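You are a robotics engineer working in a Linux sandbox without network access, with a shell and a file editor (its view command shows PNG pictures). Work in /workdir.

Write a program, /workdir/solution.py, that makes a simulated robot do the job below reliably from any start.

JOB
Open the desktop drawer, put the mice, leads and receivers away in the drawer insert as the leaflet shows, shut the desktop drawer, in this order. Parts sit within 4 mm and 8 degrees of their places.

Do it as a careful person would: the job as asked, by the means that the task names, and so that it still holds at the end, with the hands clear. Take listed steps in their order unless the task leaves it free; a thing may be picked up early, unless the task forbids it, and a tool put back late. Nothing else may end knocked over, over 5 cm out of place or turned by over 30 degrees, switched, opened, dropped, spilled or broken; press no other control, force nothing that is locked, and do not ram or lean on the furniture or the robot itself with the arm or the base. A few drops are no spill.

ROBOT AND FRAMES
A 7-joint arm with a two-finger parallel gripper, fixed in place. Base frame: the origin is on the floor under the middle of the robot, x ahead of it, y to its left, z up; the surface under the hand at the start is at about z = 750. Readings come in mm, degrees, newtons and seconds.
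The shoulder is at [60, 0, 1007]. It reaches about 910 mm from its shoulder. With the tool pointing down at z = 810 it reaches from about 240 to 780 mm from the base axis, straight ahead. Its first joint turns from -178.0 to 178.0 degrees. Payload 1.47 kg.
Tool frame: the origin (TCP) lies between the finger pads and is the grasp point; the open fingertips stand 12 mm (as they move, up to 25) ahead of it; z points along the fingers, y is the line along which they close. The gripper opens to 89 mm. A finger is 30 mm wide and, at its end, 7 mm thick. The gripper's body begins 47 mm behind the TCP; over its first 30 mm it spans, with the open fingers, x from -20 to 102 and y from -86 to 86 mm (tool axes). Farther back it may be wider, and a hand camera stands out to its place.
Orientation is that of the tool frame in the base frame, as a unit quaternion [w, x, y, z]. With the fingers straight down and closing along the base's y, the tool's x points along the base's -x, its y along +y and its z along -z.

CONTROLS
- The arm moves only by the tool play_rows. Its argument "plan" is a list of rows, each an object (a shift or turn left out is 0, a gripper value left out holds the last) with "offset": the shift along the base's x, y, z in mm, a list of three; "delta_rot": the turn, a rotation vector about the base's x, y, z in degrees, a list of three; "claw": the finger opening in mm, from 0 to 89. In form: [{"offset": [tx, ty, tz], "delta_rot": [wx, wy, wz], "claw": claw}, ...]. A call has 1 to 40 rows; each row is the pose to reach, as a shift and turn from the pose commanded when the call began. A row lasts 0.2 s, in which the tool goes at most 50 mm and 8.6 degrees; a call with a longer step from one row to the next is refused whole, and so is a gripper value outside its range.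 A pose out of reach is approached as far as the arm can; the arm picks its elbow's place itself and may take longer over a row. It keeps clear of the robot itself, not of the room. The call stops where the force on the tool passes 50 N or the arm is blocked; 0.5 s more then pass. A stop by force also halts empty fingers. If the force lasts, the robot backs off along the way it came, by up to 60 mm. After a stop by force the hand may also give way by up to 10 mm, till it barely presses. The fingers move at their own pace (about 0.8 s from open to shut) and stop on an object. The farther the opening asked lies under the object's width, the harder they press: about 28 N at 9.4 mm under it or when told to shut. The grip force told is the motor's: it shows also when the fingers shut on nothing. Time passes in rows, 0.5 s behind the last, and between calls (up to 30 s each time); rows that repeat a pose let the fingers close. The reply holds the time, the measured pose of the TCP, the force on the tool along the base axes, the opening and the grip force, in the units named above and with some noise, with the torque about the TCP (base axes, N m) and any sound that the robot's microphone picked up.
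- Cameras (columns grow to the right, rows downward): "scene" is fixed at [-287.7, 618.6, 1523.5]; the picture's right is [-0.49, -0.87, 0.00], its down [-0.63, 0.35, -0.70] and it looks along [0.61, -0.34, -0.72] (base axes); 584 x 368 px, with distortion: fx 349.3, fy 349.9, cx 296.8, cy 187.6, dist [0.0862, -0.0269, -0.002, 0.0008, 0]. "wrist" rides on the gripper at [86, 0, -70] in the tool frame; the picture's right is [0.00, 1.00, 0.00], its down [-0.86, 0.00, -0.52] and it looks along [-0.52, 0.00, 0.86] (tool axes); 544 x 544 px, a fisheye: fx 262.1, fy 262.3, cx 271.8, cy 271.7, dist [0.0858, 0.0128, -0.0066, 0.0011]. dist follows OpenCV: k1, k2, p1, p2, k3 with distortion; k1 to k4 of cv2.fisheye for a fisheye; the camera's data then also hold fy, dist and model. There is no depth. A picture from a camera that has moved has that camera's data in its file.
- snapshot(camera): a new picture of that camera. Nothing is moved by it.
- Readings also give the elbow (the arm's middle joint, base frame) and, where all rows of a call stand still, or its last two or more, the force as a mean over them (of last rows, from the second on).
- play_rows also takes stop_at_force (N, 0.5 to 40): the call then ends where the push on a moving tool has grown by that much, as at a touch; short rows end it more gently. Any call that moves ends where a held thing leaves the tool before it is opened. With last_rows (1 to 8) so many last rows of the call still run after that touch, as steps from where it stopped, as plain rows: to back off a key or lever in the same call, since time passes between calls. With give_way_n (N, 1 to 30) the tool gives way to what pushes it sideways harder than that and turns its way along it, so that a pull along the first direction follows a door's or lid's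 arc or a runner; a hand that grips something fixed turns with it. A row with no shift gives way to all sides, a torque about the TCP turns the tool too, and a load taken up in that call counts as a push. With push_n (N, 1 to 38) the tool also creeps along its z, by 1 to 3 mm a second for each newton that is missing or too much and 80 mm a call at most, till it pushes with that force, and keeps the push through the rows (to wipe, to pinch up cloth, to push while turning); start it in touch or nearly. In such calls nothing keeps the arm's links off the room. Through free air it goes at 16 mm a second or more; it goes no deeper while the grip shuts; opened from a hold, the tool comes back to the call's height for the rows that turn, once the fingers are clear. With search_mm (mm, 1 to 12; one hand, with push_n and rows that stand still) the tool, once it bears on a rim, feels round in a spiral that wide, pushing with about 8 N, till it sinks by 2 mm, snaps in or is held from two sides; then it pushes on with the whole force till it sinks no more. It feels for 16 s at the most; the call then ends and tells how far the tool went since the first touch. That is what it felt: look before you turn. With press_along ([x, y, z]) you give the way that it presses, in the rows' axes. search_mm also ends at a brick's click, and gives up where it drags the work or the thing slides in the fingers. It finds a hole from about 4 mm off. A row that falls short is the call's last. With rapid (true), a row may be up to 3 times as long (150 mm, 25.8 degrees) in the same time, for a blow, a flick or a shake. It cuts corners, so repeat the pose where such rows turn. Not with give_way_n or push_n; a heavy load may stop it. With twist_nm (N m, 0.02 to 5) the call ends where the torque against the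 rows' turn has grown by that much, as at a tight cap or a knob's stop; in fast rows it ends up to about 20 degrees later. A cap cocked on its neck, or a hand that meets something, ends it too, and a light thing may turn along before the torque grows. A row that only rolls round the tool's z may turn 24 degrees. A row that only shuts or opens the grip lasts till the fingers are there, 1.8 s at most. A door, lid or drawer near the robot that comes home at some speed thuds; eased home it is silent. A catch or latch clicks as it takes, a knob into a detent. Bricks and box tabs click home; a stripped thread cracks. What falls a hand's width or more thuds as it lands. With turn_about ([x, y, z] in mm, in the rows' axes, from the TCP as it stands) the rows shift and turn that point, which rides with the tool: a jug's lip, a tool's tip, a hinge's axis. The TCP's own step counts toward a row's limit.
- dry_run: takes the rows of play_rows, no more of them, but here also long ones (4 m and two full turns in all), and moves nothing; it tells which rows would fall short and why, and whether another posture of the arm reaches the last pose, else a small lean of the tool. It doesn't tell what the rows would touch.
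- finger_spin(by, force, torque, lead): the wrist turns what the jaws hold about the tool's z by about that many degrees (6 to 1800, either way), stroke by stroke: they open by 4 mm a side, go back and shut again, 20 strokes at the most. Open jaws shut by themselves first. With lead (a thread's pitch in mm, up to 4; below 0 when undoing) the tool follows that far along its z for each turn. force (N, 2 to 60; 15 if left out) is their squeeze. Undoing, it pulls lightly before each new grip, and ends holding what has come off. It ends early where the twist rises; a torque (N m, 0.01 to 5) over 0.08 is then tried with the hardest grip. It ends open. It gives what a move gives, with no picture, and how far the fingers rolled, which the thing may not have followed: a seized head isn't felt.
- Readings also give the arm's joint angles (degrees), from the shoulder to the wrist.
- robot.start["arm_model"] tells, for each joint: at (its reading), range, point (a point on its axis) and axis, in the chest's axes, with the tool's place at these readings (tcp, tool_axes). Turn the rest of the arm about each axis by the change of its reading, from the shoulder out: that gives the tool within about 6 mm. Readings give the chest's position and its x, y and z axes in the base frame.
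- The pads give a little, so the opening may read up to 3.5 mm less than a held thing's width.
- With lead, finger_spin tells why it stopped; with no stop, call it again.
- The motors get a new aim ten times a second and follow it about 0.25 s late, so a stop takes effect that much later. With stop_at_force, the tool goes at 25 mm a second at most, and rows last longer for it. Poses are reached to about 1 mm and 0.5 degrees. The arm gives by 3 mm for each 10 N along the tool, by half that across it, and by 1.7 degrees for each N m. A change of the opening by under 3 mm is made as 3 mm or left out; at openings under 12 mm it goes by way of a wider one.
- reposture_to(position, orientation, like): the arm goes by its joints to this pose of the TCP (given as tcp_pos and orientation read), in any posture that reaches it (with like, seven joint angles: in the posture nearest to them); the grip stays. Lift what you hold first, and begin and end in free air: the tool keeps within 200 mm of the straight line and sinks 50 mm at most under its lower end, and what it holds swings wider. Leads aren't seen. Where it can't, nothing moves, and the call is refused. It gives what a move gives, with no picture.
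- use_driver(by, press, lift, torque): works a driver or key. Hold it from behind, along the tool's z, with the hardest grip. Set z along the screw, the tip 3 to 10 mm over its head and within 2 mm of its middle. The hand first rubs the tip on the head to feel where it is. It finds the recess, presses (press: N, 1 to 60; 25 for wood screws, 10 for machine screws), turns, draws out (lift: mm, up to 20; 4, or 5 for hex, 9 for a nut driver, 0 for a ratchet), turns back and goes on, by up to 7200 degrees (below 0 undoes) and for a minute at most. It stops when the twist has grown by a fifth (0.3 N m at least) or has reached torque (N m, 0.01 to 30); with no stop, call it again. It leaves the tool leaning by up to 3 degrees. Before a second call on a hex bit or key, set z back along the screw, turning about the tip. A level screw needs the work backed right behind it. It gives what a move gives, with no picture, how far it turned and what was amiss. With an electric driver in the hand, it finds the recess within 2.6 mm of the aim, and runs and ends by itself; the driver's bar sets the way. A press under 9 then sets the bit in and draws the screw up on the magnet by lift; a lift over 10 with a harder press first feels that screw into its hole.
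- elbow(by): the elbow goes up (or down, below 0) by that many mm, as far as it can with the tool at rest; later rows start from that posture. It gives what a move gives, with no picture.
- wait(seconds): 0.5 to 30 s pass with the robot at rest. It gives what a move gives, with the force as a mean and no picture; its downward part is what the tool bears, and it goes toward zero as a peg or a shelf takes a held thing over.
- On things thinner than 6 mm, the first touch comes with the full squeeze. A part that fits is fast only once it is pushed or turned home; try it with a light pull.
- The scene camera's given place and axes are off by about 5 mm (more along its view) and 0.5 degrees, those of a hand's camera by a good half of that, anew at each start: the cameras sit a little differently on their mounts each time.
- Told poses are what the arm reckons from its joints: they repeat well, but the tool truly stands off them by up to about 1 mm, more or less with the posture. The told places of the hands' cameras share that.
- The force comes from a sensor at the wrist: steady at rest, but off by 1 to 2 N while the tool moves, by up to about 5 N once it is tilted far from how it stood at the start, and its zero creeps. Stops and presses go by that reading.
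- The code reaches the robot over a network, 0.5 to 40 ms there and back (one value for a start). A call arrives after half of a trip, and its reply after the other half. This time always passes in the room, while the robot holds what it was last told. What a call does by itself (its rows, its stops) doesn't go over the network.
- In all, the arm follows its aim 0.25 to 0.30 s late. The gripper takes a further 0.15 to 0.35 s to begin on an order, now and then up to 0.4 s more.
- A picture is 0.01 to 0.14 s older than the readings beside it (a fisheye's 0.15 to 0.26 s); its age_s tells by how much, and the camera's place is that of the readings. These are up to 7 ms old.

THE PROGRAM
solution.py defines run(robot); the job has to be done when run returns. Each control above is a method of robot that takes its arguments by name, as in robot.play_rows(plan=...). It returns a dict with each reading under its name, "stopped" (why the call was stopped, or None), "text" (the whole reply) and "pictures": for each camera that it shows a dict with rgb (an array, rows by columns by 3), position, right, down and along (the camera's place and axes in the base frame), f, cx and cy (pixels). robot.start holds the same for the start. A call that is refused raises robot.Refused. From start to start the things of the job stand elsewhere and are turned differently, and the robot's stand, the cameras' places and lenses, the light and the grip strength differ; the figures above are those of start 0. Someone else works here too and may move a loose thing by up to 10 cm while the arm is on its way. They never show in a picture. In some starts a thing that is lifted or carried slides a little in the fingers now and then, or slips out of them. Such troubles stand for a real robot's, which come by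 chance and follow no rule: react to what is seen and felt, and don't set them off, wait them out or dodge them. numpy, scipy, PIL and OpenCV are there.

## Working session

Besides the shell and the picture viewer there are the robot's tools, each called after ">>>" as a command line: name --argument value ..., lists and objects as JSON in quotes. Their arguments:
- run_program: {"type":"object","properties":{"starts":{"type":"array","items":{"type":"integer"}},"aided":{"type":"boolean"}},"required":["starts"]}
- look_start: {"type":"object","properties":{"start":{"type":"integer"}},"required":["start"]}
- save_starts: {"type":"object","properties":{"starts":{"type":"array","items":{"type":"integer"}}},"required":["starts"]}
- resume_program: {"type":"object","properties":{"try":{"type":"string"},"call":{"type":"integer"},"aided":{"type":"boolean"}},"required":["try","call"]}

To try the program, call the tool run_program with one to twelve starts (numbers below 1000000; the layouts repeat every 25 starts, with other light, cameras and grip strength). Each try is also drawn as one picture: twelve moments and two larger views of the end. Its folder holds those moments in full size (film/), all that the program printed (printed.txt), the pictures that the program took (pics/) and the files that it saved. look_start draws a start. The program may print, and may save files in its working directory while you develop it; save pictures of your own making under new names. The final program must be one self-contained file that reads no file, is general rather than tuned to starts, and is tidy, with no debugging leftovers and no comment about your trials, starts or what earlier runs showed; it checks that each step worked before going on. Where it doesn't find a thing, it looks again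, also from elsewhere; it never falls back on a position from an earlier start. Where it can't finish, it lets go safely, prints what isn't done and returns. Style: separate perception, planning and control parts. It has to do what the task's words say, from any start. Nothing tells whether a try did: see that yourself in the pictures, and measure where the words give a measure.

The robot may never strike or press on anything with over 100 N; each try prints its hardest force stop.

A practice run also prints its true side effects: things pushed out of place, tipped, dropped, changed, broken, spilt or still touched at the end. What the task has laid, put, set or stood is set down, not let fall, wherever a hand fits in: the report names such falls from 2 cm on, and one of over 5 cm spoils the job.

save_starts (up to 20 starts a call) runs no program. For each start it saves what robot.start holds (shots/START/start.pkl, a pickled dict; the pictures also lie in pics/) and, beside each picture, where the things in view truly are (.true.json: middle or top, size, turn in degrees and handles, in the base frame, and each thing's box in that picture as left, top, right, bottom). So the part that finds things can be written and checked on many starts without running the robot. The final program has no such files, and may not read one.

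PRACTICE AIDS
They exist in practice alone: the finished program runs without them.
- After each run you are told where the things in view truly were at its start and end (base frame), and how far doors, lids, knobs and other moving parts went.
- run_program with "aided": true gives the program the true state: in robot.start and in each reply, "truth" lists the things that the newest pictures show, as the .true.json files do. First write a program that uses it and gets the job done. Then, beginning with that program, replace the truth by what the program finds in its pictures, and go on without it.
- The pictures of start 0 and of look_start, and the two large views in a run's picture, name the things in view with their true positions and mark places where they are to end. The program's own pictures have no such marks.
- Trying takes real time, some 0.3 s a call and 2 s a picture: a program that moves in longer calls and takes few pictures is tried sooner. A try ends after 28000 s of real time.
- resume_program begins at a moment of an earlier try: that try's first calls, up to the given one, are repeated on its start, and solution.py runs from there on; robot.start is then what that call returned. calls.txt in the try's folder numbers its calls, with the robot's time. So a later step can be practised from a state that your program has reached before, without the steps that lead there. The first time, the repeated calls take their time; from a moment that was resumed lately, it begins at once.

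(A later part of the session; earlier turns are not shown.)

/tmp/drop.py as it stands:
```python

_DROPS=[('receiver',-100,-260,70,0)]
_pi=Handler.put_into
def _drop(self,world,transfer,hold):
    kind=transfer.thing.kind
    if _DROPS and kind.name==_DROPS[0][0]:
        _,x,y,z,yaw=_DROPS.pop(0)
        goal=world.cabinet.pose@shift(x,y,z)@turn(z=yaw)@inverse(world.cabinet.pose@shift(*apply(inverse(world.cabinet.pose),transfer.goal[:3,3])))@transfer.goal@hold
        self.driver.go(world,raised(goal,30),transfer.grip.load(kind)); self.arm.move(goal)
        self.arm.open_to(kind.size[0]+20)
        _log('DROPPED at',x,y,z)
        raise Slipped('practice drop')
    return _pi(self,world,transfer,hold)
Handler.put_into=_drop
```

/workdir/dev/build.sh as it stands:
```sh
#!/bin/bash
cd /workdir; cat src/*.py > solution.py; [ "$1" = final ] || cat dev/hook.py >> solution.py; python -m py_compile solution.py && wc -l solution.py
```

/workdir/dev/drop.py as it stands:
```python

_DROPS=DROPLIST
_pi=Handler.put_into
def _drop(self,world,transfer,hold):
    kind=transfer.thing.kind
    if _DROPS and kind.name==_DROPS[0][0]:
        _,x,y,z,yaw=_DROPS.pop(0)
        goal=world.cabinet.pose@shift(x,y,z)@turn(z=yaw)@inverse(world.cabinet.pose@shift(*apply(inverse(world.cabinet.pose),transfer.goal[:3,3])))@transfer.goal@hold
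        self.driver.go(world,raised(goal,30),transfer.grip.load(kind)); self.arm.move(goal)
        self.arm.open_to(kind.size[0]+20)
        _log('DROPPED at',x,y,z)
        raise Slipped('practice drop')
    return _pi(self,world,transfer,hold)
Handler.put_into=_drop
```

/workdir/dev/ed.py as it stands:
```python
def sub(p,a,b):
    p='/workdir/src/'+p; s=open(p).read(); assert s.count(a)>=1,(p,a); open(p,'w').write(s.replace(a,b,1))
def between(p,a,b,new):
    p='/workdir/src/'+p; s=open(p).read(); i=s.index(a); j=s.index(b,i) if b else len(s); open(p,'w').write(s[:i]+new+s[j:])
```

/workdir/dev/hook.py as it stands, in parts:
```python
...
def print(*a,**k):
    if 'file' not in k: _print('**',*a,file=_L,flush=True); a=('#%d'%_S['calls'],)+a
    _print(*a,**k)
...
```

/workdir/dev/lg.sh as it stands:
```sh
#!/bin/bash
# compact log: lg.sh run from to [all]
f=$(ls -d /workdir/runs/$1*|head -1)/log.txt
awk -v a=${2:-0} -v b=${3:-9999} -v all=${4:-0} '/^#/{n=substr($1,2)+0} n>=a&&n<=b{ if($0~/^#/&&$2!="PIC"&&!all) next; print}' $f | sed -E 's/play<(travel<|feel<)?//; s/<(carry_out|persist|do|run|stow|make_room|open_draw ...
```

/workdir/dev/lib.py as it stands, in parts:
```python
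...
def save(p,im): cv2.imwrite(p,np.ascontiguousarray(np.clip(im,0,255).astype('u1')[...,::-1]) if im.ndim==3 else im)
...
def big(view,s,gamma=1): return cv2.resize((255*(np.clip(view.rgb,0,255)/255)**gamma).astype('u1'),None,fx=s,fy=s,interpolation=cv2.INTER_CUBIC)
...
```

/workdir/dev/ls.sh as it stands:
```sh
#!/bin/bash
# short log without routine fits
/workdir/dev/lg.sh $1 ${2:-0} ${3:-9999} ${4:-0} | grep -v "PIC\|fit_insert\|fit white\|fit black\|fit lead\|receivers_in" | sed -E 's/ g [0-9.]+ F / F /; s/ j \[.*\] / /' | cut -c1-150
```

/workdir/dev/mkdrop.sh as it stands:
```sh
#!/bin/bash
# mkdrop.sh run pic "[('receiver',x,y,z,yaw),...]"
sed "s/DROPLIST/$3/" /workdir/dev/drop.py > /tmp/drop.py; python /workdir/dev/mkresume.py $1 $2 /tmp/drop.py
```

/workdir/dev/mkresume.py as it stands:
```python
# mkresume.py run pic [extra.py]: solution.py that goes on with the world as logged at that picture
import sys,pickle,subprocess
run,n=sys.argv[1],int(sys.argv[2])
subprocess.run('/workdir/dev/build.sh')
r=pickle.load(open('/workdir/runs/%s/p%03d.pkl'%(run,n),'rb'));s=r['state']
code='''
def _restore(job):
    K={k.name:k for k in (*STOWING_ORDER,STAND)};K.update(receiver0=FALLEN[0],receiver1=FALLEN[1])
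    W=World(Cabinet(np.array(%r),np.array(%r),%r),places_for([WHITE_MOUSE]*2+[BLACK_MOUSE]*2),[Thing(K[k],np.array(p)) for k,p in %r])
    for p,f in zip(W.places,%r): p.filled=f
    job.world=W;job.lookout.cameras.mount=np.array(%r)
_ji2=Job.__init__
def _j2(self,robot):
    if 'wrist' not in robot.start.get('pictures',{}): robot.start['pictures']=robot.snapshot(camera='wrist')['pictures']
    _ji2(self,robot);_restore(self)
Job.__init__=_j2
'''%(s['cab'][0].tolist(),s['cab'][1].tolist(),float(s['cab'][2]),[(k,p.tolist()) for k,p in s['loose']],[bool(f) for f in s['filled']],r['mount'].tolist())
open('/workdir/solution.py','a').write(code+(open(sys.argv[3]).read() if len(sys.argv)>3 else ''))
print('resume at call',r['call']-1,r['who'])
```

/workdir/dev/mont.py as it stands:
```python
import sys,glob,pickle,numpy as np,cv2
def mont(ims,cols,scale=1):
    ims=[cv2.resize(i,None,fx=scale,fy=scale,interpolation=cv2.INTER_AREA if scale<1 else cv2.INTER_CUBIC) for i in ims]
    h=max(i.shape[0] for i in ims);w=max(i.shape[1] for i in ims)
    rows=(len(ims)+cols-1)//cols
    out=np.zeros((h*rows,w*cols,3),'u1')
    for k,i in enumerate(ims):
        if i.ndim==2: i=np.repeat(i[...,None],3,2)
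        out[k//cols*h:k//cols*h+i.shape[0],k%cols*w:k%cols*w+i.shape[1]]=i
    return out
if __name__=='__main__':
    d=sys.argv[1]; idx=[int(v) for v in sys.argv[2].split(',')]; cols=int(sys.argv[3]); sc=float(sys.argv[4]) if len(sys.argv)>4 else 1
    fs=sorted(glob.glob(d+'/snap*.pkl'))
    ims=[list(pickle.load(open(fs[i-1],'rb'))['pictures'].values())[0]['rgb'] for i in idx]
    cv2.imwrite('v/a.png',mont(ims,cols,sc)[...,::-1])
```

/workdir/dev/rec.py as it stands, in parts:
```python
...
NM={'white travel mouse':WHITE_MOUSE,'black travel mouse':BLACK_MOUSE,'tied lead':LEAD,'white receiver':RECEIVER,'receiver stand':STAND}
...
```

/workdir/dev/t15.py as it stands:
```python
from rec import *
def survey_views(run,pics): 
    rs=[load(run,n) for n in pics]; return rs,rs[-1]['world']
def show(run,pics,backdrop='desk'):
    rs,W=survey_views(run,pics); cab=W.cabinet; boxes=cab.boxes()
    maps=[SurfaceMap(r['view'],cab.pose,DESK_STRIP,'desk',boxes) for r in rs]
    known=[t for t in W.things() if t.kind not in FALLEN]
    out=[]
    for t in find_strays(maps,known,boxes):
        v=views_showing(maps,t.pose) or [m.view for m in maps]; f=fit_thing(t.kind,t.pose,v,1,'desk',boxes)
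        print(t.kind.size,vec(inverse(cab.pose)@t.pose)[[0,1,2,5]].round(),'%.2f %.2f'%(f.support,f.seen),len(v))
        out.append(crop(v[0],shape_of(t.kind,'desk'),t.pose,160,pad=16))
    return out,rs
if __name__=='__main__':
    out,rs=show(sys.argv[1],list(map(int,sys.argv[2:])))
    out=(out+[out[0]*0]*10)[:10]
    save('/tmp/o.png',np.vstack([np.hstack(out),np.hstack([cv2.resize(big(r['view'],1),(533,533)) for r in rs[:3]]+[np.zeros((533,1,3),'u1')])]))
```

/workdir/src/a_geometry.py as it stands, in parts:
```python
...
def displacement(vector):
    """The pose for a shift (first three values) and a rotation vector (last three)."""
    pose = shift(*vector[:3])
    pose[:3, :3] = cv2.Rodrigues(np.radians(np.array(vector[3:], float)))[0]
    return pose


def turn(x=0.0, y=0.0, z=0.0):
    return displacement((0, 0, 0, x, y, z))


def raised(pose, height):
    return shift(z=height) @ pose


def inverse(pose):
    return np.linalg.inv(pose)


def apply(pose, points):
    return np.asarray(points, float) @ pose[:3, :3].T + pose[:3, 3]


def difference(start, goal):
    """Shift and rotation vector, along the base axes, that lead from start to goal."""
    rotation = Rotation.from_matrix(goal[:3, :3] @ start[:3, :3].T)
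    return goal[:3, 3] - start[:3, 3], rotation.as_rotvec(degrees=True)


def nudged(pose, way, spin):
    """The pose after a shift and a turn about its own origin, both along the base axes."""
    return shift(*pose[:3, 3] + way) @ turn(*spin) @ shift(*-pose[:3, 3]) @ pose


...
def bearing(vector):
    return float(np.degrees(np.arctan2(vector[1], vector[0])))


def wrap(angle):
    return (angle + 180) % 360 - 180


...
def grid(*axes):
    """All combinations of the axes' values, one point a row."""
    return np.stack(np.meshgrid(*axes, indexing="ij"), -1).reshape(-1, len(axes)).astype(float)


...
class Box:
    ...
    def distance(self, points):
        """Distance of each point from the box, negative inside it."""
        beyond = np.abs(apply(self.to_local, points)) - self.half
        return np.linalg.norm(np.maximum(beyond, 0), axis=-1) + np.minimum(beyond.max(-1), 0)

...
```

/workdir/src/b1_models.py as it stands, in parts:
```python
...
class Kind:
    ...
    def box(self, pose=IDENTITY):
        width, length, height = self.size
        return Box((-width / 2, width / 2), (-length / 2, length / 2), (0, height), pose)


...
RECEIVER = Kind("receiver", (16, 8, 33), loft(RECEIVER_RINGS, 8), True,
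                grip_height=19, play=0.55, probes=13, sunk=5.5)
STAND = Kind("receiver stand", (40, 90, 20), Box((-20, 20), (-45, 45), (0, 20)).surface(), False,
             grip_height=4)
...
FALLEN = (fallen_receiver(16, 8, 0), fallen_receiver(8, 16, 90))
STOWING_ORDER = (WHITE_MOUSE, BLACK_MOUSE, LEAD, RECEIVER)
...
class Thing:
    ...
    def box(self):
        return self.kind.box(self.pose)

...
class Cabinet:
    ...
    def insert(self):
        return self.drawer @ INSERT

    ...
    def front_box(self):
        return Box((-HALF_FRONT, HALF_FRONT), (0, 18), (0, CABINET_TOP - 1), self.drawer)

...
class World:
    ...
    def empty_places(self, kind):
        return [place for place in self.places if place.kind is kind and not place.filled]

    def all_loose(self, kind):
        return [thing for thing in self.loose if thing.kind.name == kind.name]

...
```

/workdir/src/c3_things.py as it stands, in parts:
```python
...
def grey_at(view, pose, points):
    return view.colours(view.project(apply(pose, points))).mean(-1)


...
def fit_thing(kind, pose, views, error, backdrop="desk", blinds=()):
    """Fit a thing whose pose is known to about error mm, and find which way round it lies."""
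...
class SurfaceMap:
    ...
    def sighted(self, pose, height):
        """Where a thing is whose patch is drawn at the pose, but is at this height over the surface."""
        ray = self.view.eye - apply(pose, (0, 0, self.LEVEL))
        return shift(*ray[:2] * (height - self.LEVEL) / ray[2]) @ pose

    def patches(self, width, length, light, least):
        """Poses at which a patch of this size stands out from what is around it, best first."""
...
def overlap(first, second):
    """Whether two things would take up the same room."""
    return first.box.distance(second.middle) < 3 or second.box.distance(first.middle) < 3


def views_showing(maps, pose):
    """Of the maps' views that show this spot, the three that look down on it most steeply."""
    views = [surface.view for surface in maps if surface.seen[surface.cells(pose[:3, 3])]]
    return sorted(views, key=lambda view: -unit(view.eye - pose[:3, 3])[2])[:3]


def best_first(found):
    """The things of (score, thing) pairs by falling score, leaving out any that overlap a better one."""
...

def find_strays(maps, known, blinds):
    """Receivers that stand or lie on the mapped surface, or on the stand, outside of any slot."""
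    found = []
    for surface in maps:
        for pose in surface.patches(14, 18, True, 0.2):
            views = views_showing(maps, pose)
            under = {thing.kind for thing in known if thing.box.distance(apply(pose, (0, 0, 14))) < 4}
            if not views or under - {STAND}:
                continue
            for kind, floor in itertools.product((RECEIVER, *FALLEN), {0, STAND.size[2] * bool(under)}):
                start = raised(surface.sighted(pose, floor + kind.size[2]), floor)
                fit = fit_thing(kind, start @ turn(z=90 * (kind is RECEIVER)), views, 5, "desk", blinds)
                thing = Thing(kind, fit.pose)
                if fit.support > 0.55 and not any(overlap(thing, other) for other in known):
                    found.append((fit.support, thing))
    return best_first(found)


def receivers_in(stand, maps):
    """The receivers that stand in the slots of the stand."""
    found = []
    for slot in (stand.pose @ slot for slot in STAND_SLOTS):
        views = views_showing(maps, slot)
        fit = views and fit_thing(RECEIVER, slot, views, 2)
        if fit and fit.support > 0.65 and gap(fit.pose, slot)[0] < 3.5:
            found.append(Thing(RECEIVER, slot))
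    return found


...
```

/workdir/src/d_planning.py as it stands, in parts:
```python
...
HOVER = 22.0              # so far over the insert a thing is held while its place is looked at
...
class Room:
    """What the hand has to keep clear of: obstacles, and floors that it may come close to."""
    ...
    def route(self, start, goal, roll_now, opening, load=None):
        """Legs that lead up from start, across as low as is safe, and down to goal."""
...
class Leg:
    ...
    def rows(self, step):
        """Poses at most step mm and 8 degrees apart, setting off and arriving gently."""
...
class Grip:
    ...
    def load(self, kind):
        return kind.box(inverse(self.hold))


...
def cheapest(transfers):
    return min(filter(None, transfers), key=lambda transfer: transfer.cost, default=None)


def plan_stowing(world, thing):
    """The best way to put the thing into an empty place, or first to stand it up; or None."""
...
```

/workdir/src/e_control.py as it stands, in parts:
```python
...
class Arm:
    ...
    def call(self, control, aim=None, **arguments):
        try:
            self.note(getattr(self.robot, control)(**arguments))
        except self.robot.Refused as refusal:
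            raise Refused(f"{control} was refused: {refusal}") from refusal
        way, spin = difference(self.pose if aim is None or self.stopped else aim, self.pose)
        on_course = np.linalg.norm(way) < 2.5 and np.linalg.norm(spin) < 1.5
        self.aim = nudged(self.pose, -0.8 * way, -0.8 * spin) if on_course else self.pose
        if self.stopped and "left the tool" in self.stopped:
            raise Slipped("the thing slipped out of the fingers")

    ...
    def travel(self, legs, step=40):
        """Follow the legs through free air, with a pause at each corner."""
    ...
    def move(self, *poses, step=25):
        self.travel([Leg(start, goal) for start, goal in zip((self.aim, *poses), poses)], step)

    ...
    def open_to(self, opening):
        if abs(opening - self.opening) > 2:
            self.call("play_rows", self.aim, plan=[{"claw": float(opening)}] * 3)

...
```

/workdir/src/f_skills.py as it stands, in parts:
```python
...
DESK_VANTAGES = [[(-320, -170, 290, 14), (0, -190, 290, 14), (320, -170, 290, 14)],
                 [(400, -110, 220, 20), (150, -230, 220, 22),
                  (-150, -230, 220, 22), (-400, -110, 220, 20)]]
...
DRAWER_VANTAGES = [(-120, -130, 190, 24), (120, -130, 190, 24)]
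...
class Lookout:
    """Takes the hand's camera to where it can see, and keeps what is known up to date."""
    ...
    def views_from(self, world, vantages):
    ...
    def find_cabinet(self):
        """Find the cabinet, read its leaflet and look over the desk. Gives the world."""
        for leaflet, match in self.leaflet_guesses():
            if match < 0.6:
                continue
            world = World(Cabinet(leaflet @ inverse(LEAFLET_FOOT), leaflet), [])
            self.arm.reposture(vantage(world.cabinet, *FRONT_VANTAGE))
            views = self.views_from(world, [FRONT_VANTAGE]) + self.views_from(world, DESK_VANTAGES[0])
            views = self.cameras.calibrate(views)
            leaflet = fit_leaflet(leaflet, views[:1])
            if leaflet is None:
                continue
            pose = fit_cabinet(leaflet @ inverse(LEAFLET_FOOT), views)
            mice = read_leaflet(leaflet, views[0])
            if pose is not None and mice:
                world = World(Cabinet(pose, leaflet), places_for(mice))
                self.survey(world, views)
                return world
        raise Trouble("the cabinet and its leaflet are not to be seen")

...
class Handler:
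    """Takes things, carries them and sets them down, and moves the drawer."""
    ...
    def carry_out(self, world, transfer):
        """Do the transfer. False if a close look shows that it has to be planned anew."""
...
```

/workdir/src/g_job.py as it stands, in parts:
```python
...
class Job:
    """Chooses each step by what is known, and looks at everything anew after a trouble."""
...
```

View /tmp/o.png

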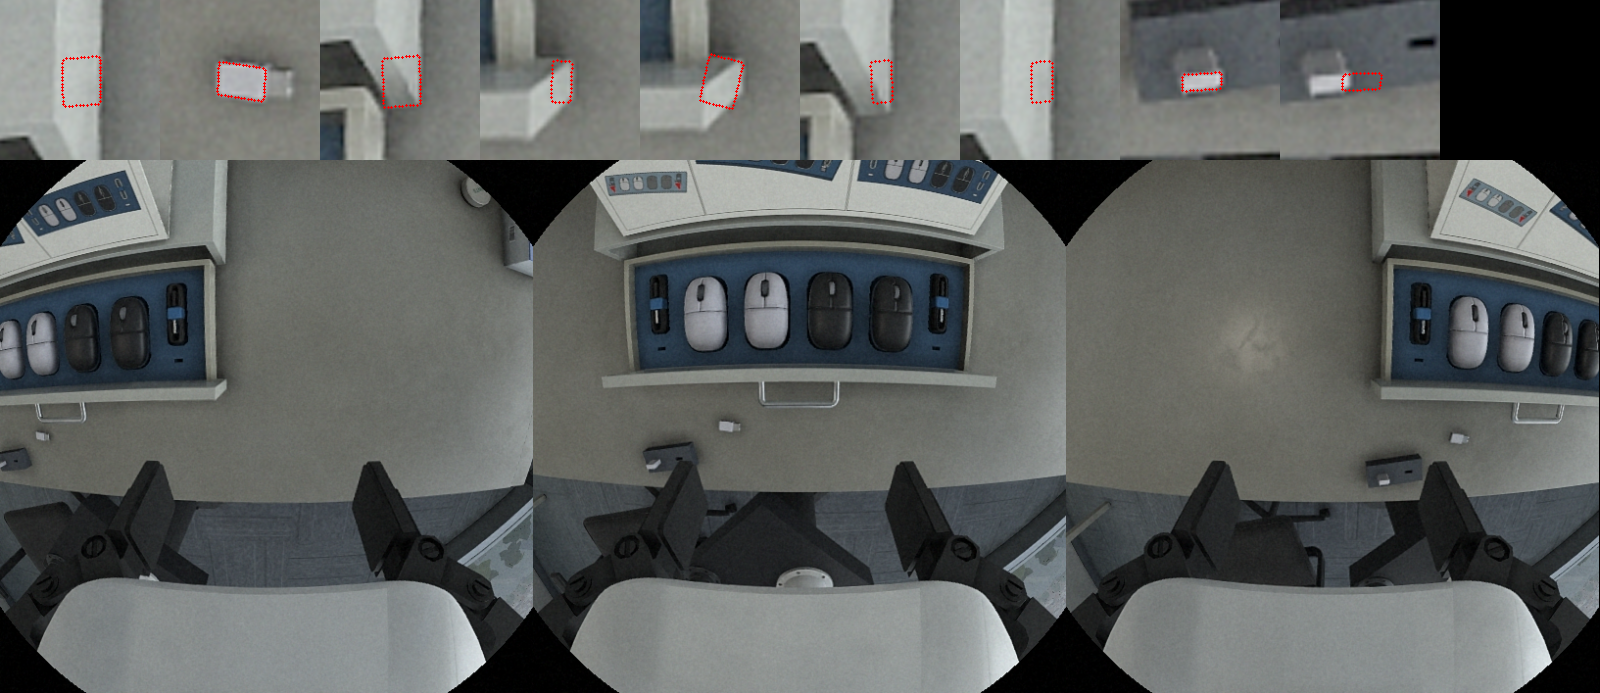

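```bash
cd /workdir/dev; cat > /tmp/e.py <<'E'
import sys; sys.path.insert(0,'/workdir/dev')
from ed import *
between('c3_things.py','def find_strays(','def receivers_in(','''def is_white(thing, views):
    """Whether the top of a small thing is lighter than what is round it, on every side."""
    width, length = np.ptp(thing.kind.body[:, :2], axis=0)
    top = raised(thing.pose, thing.kind.size[2])
    sides = np.array([(1, 0, 0), (-1, 0, 0), (0, 1, 0), (0, -1, 0)]) * (width / 2 + 14, length / 2 + 14, 0)
    inside = grid((-width / 4, width / 4), (-length / 4, length / 4), [0])
    ratios = [grey_at(view, top, inside).mean() / np.sort(grey_at(view, top, sides))[-2] for view in views]
    return np.median(ratios) > 1.15


def find_strays(maps, known, blinds):
    """Receivers that stand or lie on the mapped surface, or lie on the stand, the clearest first."""
    found = []
    for surface in maps:
        for pose in surface.patches(14, 18, True, 0.2):
            views = views_showing(maps, pose)
            under = {thing.kind for thing in known if thing.box.distance(apply(pose, (0, 0, 14))) < 4}
            if not views or under - {STAND}:
                continue
            ways = [(RECEIVER, 0), *itertools.product(FALLEN, {0, STAND.size[2] * bool(under)})]
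            for kind, floor in ways:
                start = raised(surface.sighted(pose, floor + kind.size[2]), floor)
                fit = fit_thing(kind, start @ turn(z=90 * (kind is RECEIVER)), views, 5, "desk", blinds)
                thing = Thing(kind, fit.pose)
                if (fit.support > 0.6 and fit.seen > 0.6 and is_white(thing, views)
                        and all(box.distance(thing.middle) > 4 for box in blinds)
                        and not any(overlap(thing, other) for other in known)):
                    found.append((fit.support * fit.seen ** 0.5, thing))
    return best_first(found)


''')
E
python /tmp/e.py; python t15.py 022_start100 8 9 10; echo; python t15.py 022_start100 14 15 16; ./ls.sh 022_start100 150 200 1 | cut -c1-130
```

```text
(16, 45.0, 8) [-113. -244.    0.   82.] 0.93 1.00 3

(16, 45.0, 8) [-114. -244.    0.   82.] 0.93 1.00 3
 find_things ['receiver stand[125. 392.]']
 find_strays ['receiver0[213. 339. 750.]', 'receiver0[692. 286. 750.]', 'receiver1[641. 230. 750.]', 'receiver0[722. 316. 750.]', 
#151 t648 open_to<move_drawer<move_drawer 3 [597.9 102.4 1039.8] e[0.3 0.2 -0.2] w 29.6 F [-0.6, 0.5, -0.3] 
#152 t653 follow_route<go<move_drawer<move_drawer 18 [409.8 367.5 918. ] e[-0.3 0.4 0.3] w 29.6 F [-0.3, 0.6, -0.5] 
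#153 t654 move<follow_route<go<move_drawer 5 [410. 366.7 872.5] e[-0.1 -0.4 -0.2] w 29.6 F [-0.2, 0.3, -0.1] 
#154 t657 creep<move_drawer<move_drawer 12 [424.8 381.5 816.4] e[0.2 -0.1 0.1] w 29.6 F [-0.2, 0.4, -0.2] 
#155 t659 shut_on<move_drawer<move_drawer 3 [424.6 381.4 816.2] e[-0.1 -0.2 -0.1] w 9.6 F [-0.9, 0.1, -0.2] 
#156 t663 move_drawer<move_drawer 20 [357.7 314.7 816.3] e[0.4 0.4 0.1] w 9.6 F [1.9, 2.1, -0.4] 
#157 t666 move_drawer<move_drawer 14 [348.6 305.5 816.4] e[5.4 5.3 0.2] w 9.6 F [1.2, 1.9, -0.1] TOUCH 13
#158 t668 open_to<move_drawer<move_drawer 3 [348.4 305.3 816.2] e[-0.2 -0.2 -0.2] w 30.4 F [-0.2, 0.6, -0.5] 
#159 t670 move<move_drawer<move_drawer 6 [333.4 290.4 872.5] e[-0.4 -0.3 -0.1] w 30.4 F [-0.4, 0.5, -0.5] 
#160 t675 follow_route<go<views_from<check_drawer 24 [484.6 272.2 940. ] e[-0. 0.2 0. ] w 30.4 F [-0.5, 0.4, -0.5] 
#161 t676 move<follow_route<go<views_from 5 [484.6 272.3 940.3] e[-0. 0.3 0.3] w 30.4 F [-0.4, 0.3, -0.5] 
#162 t679 open_to<views_from<check_drawer 3 [484.6 272.3 940.3] e[-0. 0.2 0.2] w 88.7 F [-0.3, 0.5, -0.4] 
#164 t681 follow_route<go<views_from<check_drawer 9 [315.1 442.1 940.1] e[-0.1 0.2 -0. ] w 88.7 F [-0.3, 0.5, -0.2] 
#165 t682 move<follow_route<go<views_from 5 [315.4 441.9 940.1] e[0.2 -0. 0.1] w 88.7 F [-0.5, 0.5, 0.0] 
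 fit receiver 0.23 seen 1.00 change [-6.2 -2.8 -12.8] err [-153.1 -78.3 28.5 0. 0. 77.2]
 fit receiver 0.82 seen 1.00 change [-1.2 -0.6 -0.8] err [-0.4 0.5 0.5 0. 0. -0.8]
== TRANSFER receiver0 [-119.5 -274.5 -89.3] -> [-119.5 -274.5 -68.8] desk az-89 lean52 cost 14.5
#167 t685 open_to<reach_for_next 3 [315.4 441.9 940.1] e[0.2 -0. 0.1] w 30.4 F [-0.4, 0.5, -0.2] 
#168 t686 keep_elbow_up<go<reach_for_next 0 [315.4 441.9 940.1] e[0.1 -0. 0.1] w 30.4 F [-0.3, 0.3, 0.0] 
#169 t690 follow_route<go<reach_for 18 [223.9 328.6 879.2] e[0.1 -0.3 -0. ] w 30.4 F [-0.2, 0.2, -0.3] 
#170 t692 move<follow_route<go<reach_for 5 [223.5 328.5 833.7] e[-0.3 -0.4 -0.5] w 30.4 F [-0.1, 0.3, -0.3] 
 fit receiver stand 0.71 seen 1.00 change [0.3 -2.5 0.1] err [-0.8 1.4 0. 0. 0. -0.3]
 fit receiver0 0.93 seen 1.00 change [0.4 0.8 -0.9] 
#172 t693 move<reach_for 5 [223.7 328.4 834.4] e[-0.3 0.5 0.2] w 30.4 F [-0.2, 0.5, -0.6] 
#173 t696 creep<take 12 [223.9 327.8 779.1] e[-0.1 -0.1 -0.1] w 30.4 F [0.0, 0.2, -0.4] 
#174 t698 shut_on<take_next 3 [224. 327.8 779.2] e[0. -0.1 0. ] w 15.9 F [-0.2, 0.4, 0.0] 
#175 t699 creep<take 4 [223.8 327.7 794. ] e[-0.2 -0.2 -0.2] w 15.9 F [0.1, 0.2, -0.5] 
#176 t701 move<take 5 [223.7 327.7 824.6] e[-0.3 -0.2 0.4] w 15.9 F [0.0, 0.3, -0.5] 
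#177 t705 follow_route<go<put_on_desk 20 [192.2 359.5 832.5] e[-0.2 -0.1 0.3] w 15.9 F [-0.1, 0.6, -0.6] 
#178 t707 move<follow_route<go<put_on_desk 5 [192.3 359.5 832.4] e[-0.1 -0.1 0.2] w 15.9 F [-0.3, 0.7, -0.6] 
#179 t709 creep<put_on_desk 7 [192.2 359.5 798.7] e[-0.2 -0.1 -0.5] w 15.9 F [-0.3, 0.7, -0.5] 
#180 t711 put_on_desk_next 11 [192.5 360. 787.3] e[0.1 0.4 4.1] w 15.9 F [-0.3, 0.5, 0.1] TOUCH 10
#181 t713 open_to<let_go<put_on_desk_next 3 [192.5 359.9 787.3] e[0. -0.1 0. ] w 29.9 F [-0.4, 0.4, -0.3] 
#182 t715 move<let_go<put_on_desk 6 [192.6 359.3 841.9] e[0.1 -0.7 -0.4] w 29.9 F [-0.4, 0.4, -0.5] 
== TRANSFER receiver [-123.5 -274.5 -89.3] -> [-198. -119.7 -0. ] place az90 lean0 cost 1.8
#183 t722 follow_route<go<reach_for 36 [210. 342. 848.8] e[-0.5 0. -0.2] w 29.9 F [-0.3, 0.4, -0.2] 
#184 t724 move<follow_route<go<reach_for 5 [210. 341.9 848.7] e[-0.5 -0.1 -0.3] w 29.9 F [-0.2, 0.5, -0.3] 
 fit receiver stand 0.78 seen 0.52 change [-0.1 1.6 -0.1] err [-0.7 -0.2 0. 0. 0. -0.4]
 fit receiver 0.88 seen 1.00 change [-0.1 0.9 -0.7] err [-0.4 1.3 0.5 0. 0. -0.1]
#186 t726 move<reach_for 5 [211.2 341.2 848.8] e[-0. -0.2 -0.2] w 29.9 F [-0.1, 0.6, -0.4] 
#187 t728 creep<take 11 [211.6 341.3 794.5] e[0.4 -0.1 0.5] w 29.9 F [-0.1, 0.5, -0.3] 
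#188 t730 shut_on<take_next 3 [211.5 341.2 794.5] e[0.2 -0.2 0.4] w 15.9 F [-0.2, 0.5, -0.3] 
#189 t731 creep<take 3 [211.6 340.8 808.7] e[0.4 -0.6 -0.3] w 15.9 F [-0.3, 0.5, -0.4] 
#190 t733 move<take 5 [211.1 341.3 839.1] e[-0.1 -0.1 0.1] w 15.9 F [-0.4, 0.3, -0.5] 
#191 t737 follow_route<go<put_into 20 [267.4 504.5 903.3] e[-0.1 0.1 -0.2] w 15.9 F [-0.2, 0.5, 0.1] 
#192 t739 move<follow_route<go<put_into 5 [267.4 504.1 843. ] e[-0.1 -0.3 -0.5] w 15.9 F [0.0, 0.4, -0.3] 
 fit_held receiver change [-0. -0.1 0.2 -0.1 0. 0. ] prior err [0.3 1.4 0. 0. 0. -0.8] post err [0.3 1.3 0.2 0. 0. -0.8]
#194 t740 move<lower<feel_in<put_into 5 [267.7 504.3 827.9] e[0.2 -0. -0.4] w 15.9 F [-0.3, 0.5, -0.1] 
#195 t744 lower<feel_in<put_into 14 [267.6 504.6 810.3] e[0.1 0.3 3. ] w 15.9 F [-0.4, 0.5, 0.2] TOUCH 14
 feel_in receiver True probes 1 at [0.3 -0.1 0. ]
#196 t746 open_to<let_go<put_into_next 3 [267.6 504.7 810.4] e[0. 0.1 0.1] w 26.1 F [-0.3, 0.6, -0.1] 
#197 t747 move<let_go<put_into 6 [267.9 504. 865.5] e[0.3 -0.6 0.2] w 26.1 F [-0.4, 0.7, -0.6] 
 fit receiver 0.91 seen 1.00 change [0. 0.2 0.5] err [0.1 0.4 0.5 0. 0. -0.4]
#199 t750 follow_route<go<views_from<check_drawer 12 [314.5 441.1 939.5] e[-0.7 -0.6 -0.5] w 26.1 F [-0.4, 0.5, -0.1] 
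#200 t752 move<follow_route<go<views_from 5 [314.4 441.4 939.5] e[-0.8 -0.3 -0.5] w 26.1 F [-0.3, 0.6, -0.3] 
```

```bash
cd /workdir; dev/mkdrop.sh 021_start100 38 "[('receiver',-192,-118,49,0),('receiver',150,-125,100,20)]"
```

```text
2081 solution.py
resume at call 185 wrist<carry_out<carry_out<stow_next<do<run
```

>>> resume_program --try "021_start100" --call 185 --aided true

```text
start 100: the program ran to its end; ended at 3398 s after 1349 calls; force stops 0; side effects: none; picture: runs/023_start100/film.png
truly, at the start (base frame, mm): desktop drawer middle [532.0, 490.0, 780.0], slid to 0.0 (shut 0.0, open 165.0); white travel mouse middle [81.0, 520.0, 766.0], turned 22.0 degrees; white travel mouse middle [355.0, 370.0, 766.0], turned -63.0 degrees; black travel mouse middle [445.0, 56.0, 766.0], turned 71.0 degrees; black travel mouse middle [740.0, -31.0, 766.0], turned -115.0 degrees; tied lead middle [285.0, 272.0, 758.0], turned 62.0 degrees; white receiver middle [109.0, 405.0, 775.0], turned -37.0 degrees; tied lead middle [505.0, 330.0, 758.0], turned -158.0 degrees; white receiver middle [144.0, 378.0, 775.0], turned -37.0 degrees; receiver stand middle [126.0, 392.0, 760.0], turned -37.0 degrees
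truly, at the end (base frame, mm): desktop drawer middle [415.0, 373.0, 780.0], slid to 165.0 (shut 0.0, open 165.0); white travel mouse middle [348.0, 485.0, 784.0], turned -46.0 degrees; white travel mouse middle [406.0, 424.0, 784.0], turned -45.0 degrees; black travel mouse middle [465.0, 364.0, 784.0], turned -45.0 degrees; black travel mouse middle [525.0, 305.0, 784.0], turned -45.0 degrees; tied lead middle [591.0, 268.0, 779.0], turned -45.0 degrees; white receiver middle [266.0, 504.0, 782.0], turned -45.0 degrees; tied lead middle [310.0, 549.0, 779.0], turned -46.0 degrees; white receiver middle [489.0, 259.0, 785.0], turned -170.0 degrees; drawer insert middle [440.0, 397.0, 769.0], turned -45.0 degrees; leaflet middle [575.0, 533.0, 971.0], turned -45.0 degrees; receiver stand middle [127.0, 391.0, 760.0], turned -37.0 degrees
truly, parts that move: desktop drawer slides from 0 (shut) to 165 (open) mm: 0 at the start, 0 to 165 on the way, 165 at the end
#34 Looking again, as practice drop.
#108 Looking again, as practice drop.
#210 Looking again, as a receiver is not to be seen.
#276 Looking again, as a receiver is not to be seen.
#302 Looking again, as the receiver can't be taken out of the drawer's way.
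#343 Looking again, as a receiver is not to be seen.
#407 Looking again, as a receiver is not to be seen.
#470 Looking again, as a receiver is not to be seen.
#555 Looking again, as a receiver is not to be seen.
#615 Looking again, as a receiver is not to be seen.
#676 Looking again, as a receiver is not to be seen.
#706 Looking again, as the receiver can't be taken out of the drawer's way.
#747 Looking again, as a receiver is not to be seen.
#778 Looking again, as a receiver is not to be seen.
#803 Looking again, as a receiver is not to be seen.
#833 Looking again, as a receiver is not to be seen.
#899 Looking again, as a receiver is not to be seen.
#959 Looking again, as a receiver is not to be seen.
#1024 Looking again, as a receiver is not to be seen.
#1087 Looking again, as a receiver is not to be seen.
#1152 Looking again, as a receiver is not to be seen.
#1215 Looking again, as a receiver is not to be seen.
#1281 Looking again, as a receiver is not to be seen.
#1346 Looking again, as a receiver is not to be seen.
#1348 Not done: putting away a receiver, shutting the drawer.
calls 1348 pics 298 cpu 742 wall 3277
```

```bash
cd /workdir; dev/lg.sh 023_start100 30 345 | grep -v "fit_insert\|fit white\|fit black\|fit lead\|receivers_in\|find_things\|fit receiver stand" | grep -v "PIC.*views_from<survey" | sed -E 's/views_from<//; s/<survey<survey//' | cut -c1-120
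```

```text
DROPPED at -192 -118 49
** Looking again, as practice drop.
#39 PIC 6 check_drawer
#43 PIC 7 check_drawer
 fit receiver 0.80 seen 1.00 change [3.7 -3.1 -1.6] err [-2.6 -0.5 -10.5 0. 0. -2.4]
 fit receiver 0.37 seen 1.00 change [2.1 -5.9 5.3] err [391.7 -8.8 -10.5 0. 0. 4.5]
 find_strays []
 find_strays ['receiver[274. 502. 777.]']
== TRANSFER white mouse [-125.6 -79.5 0.8] -> [-126. -74.9 -0. ] place az90 lean10 cost 5.0
#56 PIC 11 look_at<reach_for_next
 fit receiver 0.00 seen 0.00 change [0. 0. -0.] err [1.3 0.9 0.5 0. 0. -0.3]
#59 PIC 12 check_unmoved<take_next
#66 PIC 13 put_into_next
 fit_held white mouse change [-0.1 -0. -0.7 -0. 0.1 0.1] prior err [0.1 0.1 0.2 -0.1 -0. -0. ] post err [0. 0.1 -0.5 -0.
 feel_in white mouse True probes 3 at [-1.6 -0.1 -0.4]
#75 PIC 14 wrist_next
== TRANSFER lead [-194.3 -56.7 1.1] -> [-198. -53.9 -0. ] place az90 lean10 cost 6.4
#79 PIC 15 look_at<reach_for_next
 fit receiver 0.94 seen 1.00 change [1.1 -0.8 0.2] err [0.2 1.7 0.5 0. 0. -0.1]
#82 PIC 16 check_unmoved<take_next
#88 PIC 17 put_into_next
 fit_held lead change [0.2 -1.8 -5.6 0.8 -0.1 0.1] prior err [-0. 3.7 6.1 -0.1 0. 0.4] post err [0.1 1.7 0.5 0.8 -0.1 0.
 feel_in lead True probes 1 at [-0.2 -0.5 1.2]
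#93 PIC 18 wrist_next
== TRANSFER receiver [-191.4 -117.6 -179.7] -> [-198. -121.5 180. ] place az-90 lean0 cost 2.9
#97 PIC 19 look_at<reach_for_next
 fit receiver 0.94 seen 1.00 change [-0. 0.4 -0.3] err [0.2 1.4 0.5 0. 0. -0.4]
DROPPED at 150 -125 100
** Looking again, as practice drop.
#112 PIC 20 check_drawer
#115 PIC 21 check_drawer
 fit receiver 0.37 seen 1.00 change [1.5 5.3 -4.6] err [68.9 183.4 7.5 0. 0. -13.3]
 fit receiver 0.33 seen 1.00 change [3.6 -6.1 -0.5] err [-33.5 59.8 -2.5 0. 0. -69.2]
 find_strays []
 find_strays ['receiver1[485. 260. 777.]']
== TRANSFER lead [-191.5 -60. -0.3] -> [-198. -54.2 0. ] place az90 lean10 cost 7.4
#130 PIC 25 look_at<reach_for_next
#133 PIC 26 check_unmoved<take_next
#139 PIC 27 put_into_next
 fit_held lead change [0.2 -1.5 -5.8 0.7 0.1 0.8] prior err [0.4 3.3 6.6 -0. -0.1 -0.5] post err [0.6 1.7 0.8 0.7 0. 0.3
 feel_in lead True probes 1 at [0.1 -0.2 1. ]
#144 PIC 28 wrist_next
== TRANSFER receiver [-239. -303.3 -171.5] -> [-198. -121.6 180. ] place az-90 lean0 cost 3.7
#148 PIC 29 look_at<reach_for_next
 fit receiver 0.94 seen 1.00 change [-0.3 -0.3 -0.4] err [-0.2 0.2 0.5 0. 0. -0.4]
#157 PIC 30 put_into_next
 fit_held receiver change [0. 0.2 0.1 0.3 -0. 0. ] prior err [0.9 0.5 -0. 0. 0. -0.4] post err [0.9 0.4 0.1 0. 0. -0.4]
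 feel_in receiver True probes 1 at [0.2 -0.3 -0.4]
#162 PIC 31 wrist_next
 fit receiver 0.90 seen 1.00 change [-0.5 0.5 0. ] err [0.7 0.5 0.5 0. 0. -0.4]
 find_strays []
 find_strays []
 find_strays []
 find_strays []
#206 PIC 39 check_drawer
#210 PIC 40 check_drawer
 fit receiver 0.94 seen 1.00 change [0.9 -0.2 0.6] err [0.4 1.3 0.5 0. 0. 0.4]
 fit receiver 0.31 seen 1.00 change [1.4 -5. 16.3] err [-29.4 59.1 -2.5 0. 0. -55.9]
** Looking again, as a receiver is not to be seen.
#213 PIC 41 check_drawer
#216 PIC 42 check_drawer
 fit receiver 0.93 seen 1.00 change [0.8 0.4 -0.1] err [0.5 1.3 0.5 0. 0. -0.3]
 fit receiver 0.36 seen 1.00 change [2.6 -5.6 6.8] err [-29.2 60.5 -2.5 0. 0. -65.4]
 find_strays []
 find_strays ['receiver1[485. 260. 777.]']
 find_strays []
 find_strays []
 find_strays []
 find_strays []
#272 PIC 53 check_drawer
#276 PIC 54 check_drawer
 fit receiver 0.92 seen 1.00 change [0.9 -1.2 1.1] err [0.7 1.1 0.5 0. 0. 0.8]
 fit receiver 0.35 seen 1.00 change [3.1 -5.4 6.8] err [-29.9 61. -2.5 0. 0. -65.5]
** Looking again, as a receiver is not to be seen.
#279 PIC 55 check_drawer
#282 PIC 56 check_drawer
 fit receiver 0.93 seen 1.00 change [0.7 -0.3 0.3] err [0.7 1.4 0.5 0. 0. -0. ]
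 fit receiver 0.41 seen 1.00 change [1.9 -6.4 6.5] err [-28.3 60.4 -2.5 0. 0. -65.8]
 find_strays ['receiver[689. 272. 750.]']
** Looking again, as the receiver can't be taken out of the drawer's way.
 find_strays []
 find_strays []
 find_strays []
 find_strays []
#340 PIC 67 check_drawer
#343 PIC 68 check_drawer
 fit receiver 0.93 seen 1.00 change [0.7 0.3 1.2] err [0.7 0.8 0.5 0. 0. 1.1]
 fit receiver 0.35 seen 1.00 change [2. -6.1 -7.8] err [-29.5 60.9 -2.5 0. 0. -79.9]
** Looking again, as a receiver is not to be seen.
```

```bash
cd /workdir/dev; cat > slips.py <<'E'
from lib import *
import re
for f in sorted(glob.glob('/workdir/runs/*/log.txt')):
    L=open(f).read().split('\n');C=None
    for i,l in enumerate(L):
        if 'fit_cabinet' in l and '[' in l: v=[float(x) for x in re.findall(r'-?[\d.]+',l[l.index('['):])];C=displacement(v)
        if '== TRANSFER' in l: tr=l
        pos=lambda l:np.array([float(x) for x in re.findall(r'-?[\d.]+',l[l.index('['):l.index(']')])])
        if 'shut_on' in l and l[0]=='#': p0=pos(l);t0=int(l.split()[1][1:])
        if 'left the tool' in l and C is not None:
            print(f.split('/')[-2],tr[12:26],'desk' if 'desk' in tr else 'place','from',apply(inverse(C),p0).round(),'at',apply(inverse(C),pos(l)).round(),'dt',int(l.split()[1][1:])-t0,l[l.index('stopped'):][:18] if 'stopped' in l else '')
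E
python slips.py; ./lg.sh 023_start100 36 50 | cut -c1-120
```

```text
012_start0 black mouse [  place from [ 511. -164.   34.] at [ 509. -164.  133.] dt 3 stopped in row 5: 
014_start16 black mouse [  desk from [  58. -100.   31.] at [ 100. -138.   62.] dt 4 stopped in row 11:
014_start16 black mouse [  place from [ 201. -233.   34.] at [ 201. -234.  142.] dt 3 stopped in row 6: 
014_start2 white mouse [- desk from [-235. -180.   32.] at [-240. -222.   51.] dt 6 stopped in row 18:
016_start2 white mouse [- desk from [-305. -151.   32.] at [-339. -141.   77.] dt 8 stopped in row 19:
016_start2 lead [ 209.4 - desk from [ 209. -100.   32.] at [225. -99.  77.] dt 5 stopped in row 4: 
016_start2 receiver stand desk from [-119. -214.   28.] at [-103. -152.   48.] dt 7 stopped in row 6: 
019_start22 black mouse [  desk from [  37. -106.   34.] at [  37. -106.   49.] dt 2 stopped in row 4: 
021_start103 white mouse [- place from [-414.  -85.   34.] at [-414.  -86.  124.] dt 4 stopped in row 5: 
021_start103 black mouse [4 place from [439. -36.  32.] at [ 47. -90.  95.] dt 7 stopped in row 18:
#39 PIC 6 views_from<check_drawer<survey<survey
#43 PIC 7 views_from<check_drawer<survey<survey
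 fit_insert 0.77 seen 0.14 change [-1.1 2.8 0. 0. 0. -0.6]
 fit white mouse 0.87 seen 1.00 change [0.4 -4. 0.7] err [0.9 0.4 0. 0. 0. -0.1]
 fit white mouse 0.87 seen 1.00 change [0.2 -2.6 0.2] err [-0.1 0.8 0. 0. 0. -0.6]
 fit black mouse 0.77 seen 1.00 change [0.9 -2.2 0.8] err [1.1 -0. 0. 0. 0. -0. ]
 fit black mouse 0.79 seen 1.00 change [0.9 -1.2 0.5] err [0.3 -0.3 0. 0. 0. -0.3]
 fit lead 0.77 seen 1.00 change [0.2 -5.4 0.5] err [-1. 0.5 0. 0. 0. -0.3]
 fit lead 0.80 seen 1.00 change [1.3 -1. 0.1] err [1.6 -0.6 0. 0. 0. -0.7]
 fit receiver 0.80 seen 1.00 change [3.7 -3.1 -1.6] err [-2.6 -0.5 -10.5 0. 0. -2.4]
 fit receiver 0.37 seen 1.00 change [2.1 -5.9 5.3] err [391.7 -8.8 -10.5 0. 0. 4.5]
 find_things ['lead[585. 273.]', 'white mouse[348. 483.]', 'black mouse[526. 304.]', 'lead[313. 547.]', 'white mouse[405
#46 PIC 8 views_from<survey<survey
#48 PIC 9 views_from<survey<survey
```

```bash
cd /workdir; dev/lg.sh 021_start100 0 999 | grep -B1 -m1 "TRANSFER white.*place" | cut -c1-100; dev/lg.sh 021_start100 0 999 | grep "check_drawer"; cat > dev/scatter.py <<'E'

_YS=YLIST
def _scatter(self,world,transfer,hold):
    arm=self.arm;kind=transfer.thing.kind;y=_YS.pop(0)
    goal=raised(transfer.goal@hold,transfer.place.depth+HOVER);C=inverse(world.cabinet.pose)
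    legs=Room(world).route(arm.aim,goal,arm.roll,arm.opening,transfer.grip.load(kind))
    if y is None: arm.travel(legs); arm.move(nudged(goal,np.array([3.,3,0]),(0,0,0))); arm.open_to(kind.size[0]+20)
    else:
        arm.travel(legs[:1]);rows=legs[1].rows(40)
        d=[Room(world).cabinet.front_box().distance(p[:3,3]*(1,1,0)+(0,0,800))*np.sign(apply(C,p[:3,3])[1]+156) for p in rows]
        k=next((i for i,v in enumerate(d) if v>=y),len(rows)-1); rows=rows[:k+1]+[rows[k]]*2
        mv=[difference(arm.aim,p) for p in rows]
        plan=[{"offset":w.tolist(),"delta_rot":s.tolist()} for w,s in mv]
        for p in plan[max(k-1,0):]: p['claw']=float(kind.size[0]+20)
        arm.call('play_rows',rows[-1],plan=plan)
    print('drop',kind.name,apply(C,arm.pose[:3,3]).round())
    arm.move(raised(arm.aim,40))
Handler.put_into=_scatter
Lookout.is_seated=staticmethod(lambda *a:True)
def _do(self):
    W=self.world
    while _YS:
        kind=next(k for k in STOWING_ORDER if W.empty_places(k))
        try: self.carry_out(cheapest(plan_stowing(W,t) for t in W.all_loose(kind)))
        except Trouble as t: print(t);break
    self.lookout.views_from(W,DRAWER_VANTAGES);self.lookout.views_from(W,DESK_VANTAGES[0])
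Job.do=_do
Job.withdraw=lambda s:None
E
cat > dev/mkscatter.sh <<'E'
#!/bin/bash
sed "s/YLIST/$3/" /workdir/dev/scatter.py > /tmp/drop.py; python /workdir/dev/mkresume.py $1 $2 /tmp/drop.py
E
chmod +x dev/mkscatter.sh
```

```text
 fit receiver 0.37 seen 1.00 change [2. -5.9 -4.6] err [415.5 112.2 7.5 0. 0. -12.7]
== TRANSFER white mouse [-340.8 -239.9 67. ] -> [-126. -77.5 -0. ] place az90 lean10 cost 2.1
#71 PIC 13 views_from<check_drawer
#75 PIC 14 views_from<check_drawer
#233 PIC 45 views_from<check_drawer<shut_drawer
#235 PIC 46 views_from<check_drawer<shut_drawer
```

```bash
cd /workdir; dev/mkscatter.sh 021_start100 14 "[0,25,None,50,0,40]"
```

```text
2081 solution.py
resume at call 74 wrist<views_from<check_drawer<open_drawer<do<run
```

>>> resume_program --try "021_start100" --call 74 --aided true

```text
start 100: the program ran to its end; ended at 331 s after 111 calls; force stops 0; side effects: none; picture: runs/024_start100/film.png
truly, at the start (base frame, mm): desktop drawer middle [532.0, 490.0, 780.0], slid to 0.0 (shut 0.0, open 165.0); white travel mouse middle [81.0, 520.0, 766.0], turned 22.0 degrees; white travel mouse middle [355.0, 370.0, 766.0], turned -63.0 degrees; black travel mouse middle [445.0, 56.0, 766.0], turned 71.0 degrees; black travel mouse middle [740.0, -31.0, 766.0], turned -115.0 degrees; tied lead middle [285.0, 272.0, 758.0], turned 62.0 degrees; white receiver middle [109.0, 405.0, 775.0], turned -37.0 degrees; tied lead middle [505.0, 330.0, 758.0], turned -158.0 degrees; white receiver middle [144.0, 378.0, 775.0], turned -37.0 degrees; receiver stand middle [126.0, 392.0, 760.0], turned -37.0 degrees
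truly, at the end (base frame, mm): desktop drawer middle [416.0, 373.0, 780.0], slid to 164.9 (shut 0.0, open 165.0); white travel mouse middle [357.0, 493.0, 784.0], turned 156.0 degrees; white travel mouse middle [480.0, 408.0, 791.0], turned -104.0 degrees; black travel mouse middle [472.0, 342.0, 802.0], turned -75.0 degrees; black travel mouse middle [524.0, 305.0, 784.0], turned -49.0 degrees; tied lead middle [550.0, 259.0, 785.0], turned 150.0 degrees; white receiver middle [109.0, 405.0, 775.0], turned -37.0 degrees; tied lead middle [401.0, 356.0, 817.0], turned -51.0 degrees; white receiver middle [144.0, 378.0, 775.0], turned -37.0 degrees; drawer insert middle [441.0, 398.0, 769.0], turned -45.0 degrees; leaflet middle [575.0, 533.0, 971.0], turned -45.0 degrees
truly, parts that move: desktop drawer slides from 0 (shut) to 165 (open) mm: 0 at the start, 0 to 165 on the way, 164.9 at the end
#13 drop white mouse [-196. -132.  143.]
#28 drop white mouse [ -18. -105.  142.]
#44 drop black mouse [127. -74.  82.]
#58 drop black mouse [ 56. -94. 143.]
#73 drop lead [ -27. -138.  143.]
#88 drop lead [152. -99. 141.]
#110 Not done: putting away a receiver, putting away a receiver, shutting the drawer.
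calls 110 pics 23 cpu 4 wall 141
```

```bash
cd /workdir/dev; cat > two.py <<'E'
from rec import *
run=sys.argv[1];rs=[load(run,int(n)) for n in sys.argv[2:]]
save('/tmp/o.png',np.hstack([big(r['view'],1.4,.7)[30:470] for r in rs]))
C=inverse(rs[0]['world'].cabinet.pose);seen=set()
for r in rs:
  for t in r['truth']:
    k=tuple(np.round(t['centre']))
    if t['name'] in NM and k not in seen: seen.add(k);print(t['name'],apply(C,t['centre']).round(),t.get('size'),round(wrap(t['yaw']-bearing(inverse(C)[:3,0]))),{a:b for a,b in t.items() if a not in('name','centre','size','yaw','box')})
E
python two.py 024_start100 19 20
```

```text
white travel mouse [-127.  -64.   34.] [56.0, 100.0, 32.0] -159 {'tilt': 179, 'foot_top_z': [768.0, 800.0]}
white travel mouse [ 20. -37.  41.] [56.0, 100.0, 32.0] -59 {'tilt': 168, 'foot_top_z': [766.0, 817.0]}
black travel mouse [ 61. -90.  52.] [56.0, 100.0, 32.0] -30 {'tilt': 94, 'foot_top_z': [757.0, 847.0]}
black travel mouse [124. -79.  34.] [56.0, 100.0, 32.0] -4 {'tilt': 0, 'foot_top_z': [768.0, 800.0]}
tied lead [175. -93.  35.] [26.0, 82.0, 17.0] -165 {'tilt': 180, 'foot_top_z': [777.0, 794.0]}
white receiver [-240. -302.   25.] [16.0, 8.0, 33.0] 8 {'tilt': 0, 'foot_top_z': [759.0, 792.0]}
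tied lead [   1. -130.   67.] [26.0, 82.0, 17.0] -6 {'tilt': 63, 'foot_top_z': [775.0, 859.0]}
white receiver [-196. -296.   25.] [16.0, 8.0, 33.0] 8 {'tilt': 0, 'foot_top_z': [759.0, 792.0]}
receiver stand [-219. -299.   10.] [90.0, 40.0, 20.0] 8 {'tilt': 0, 'foot_top_z': [750.0, 770.0]}
```

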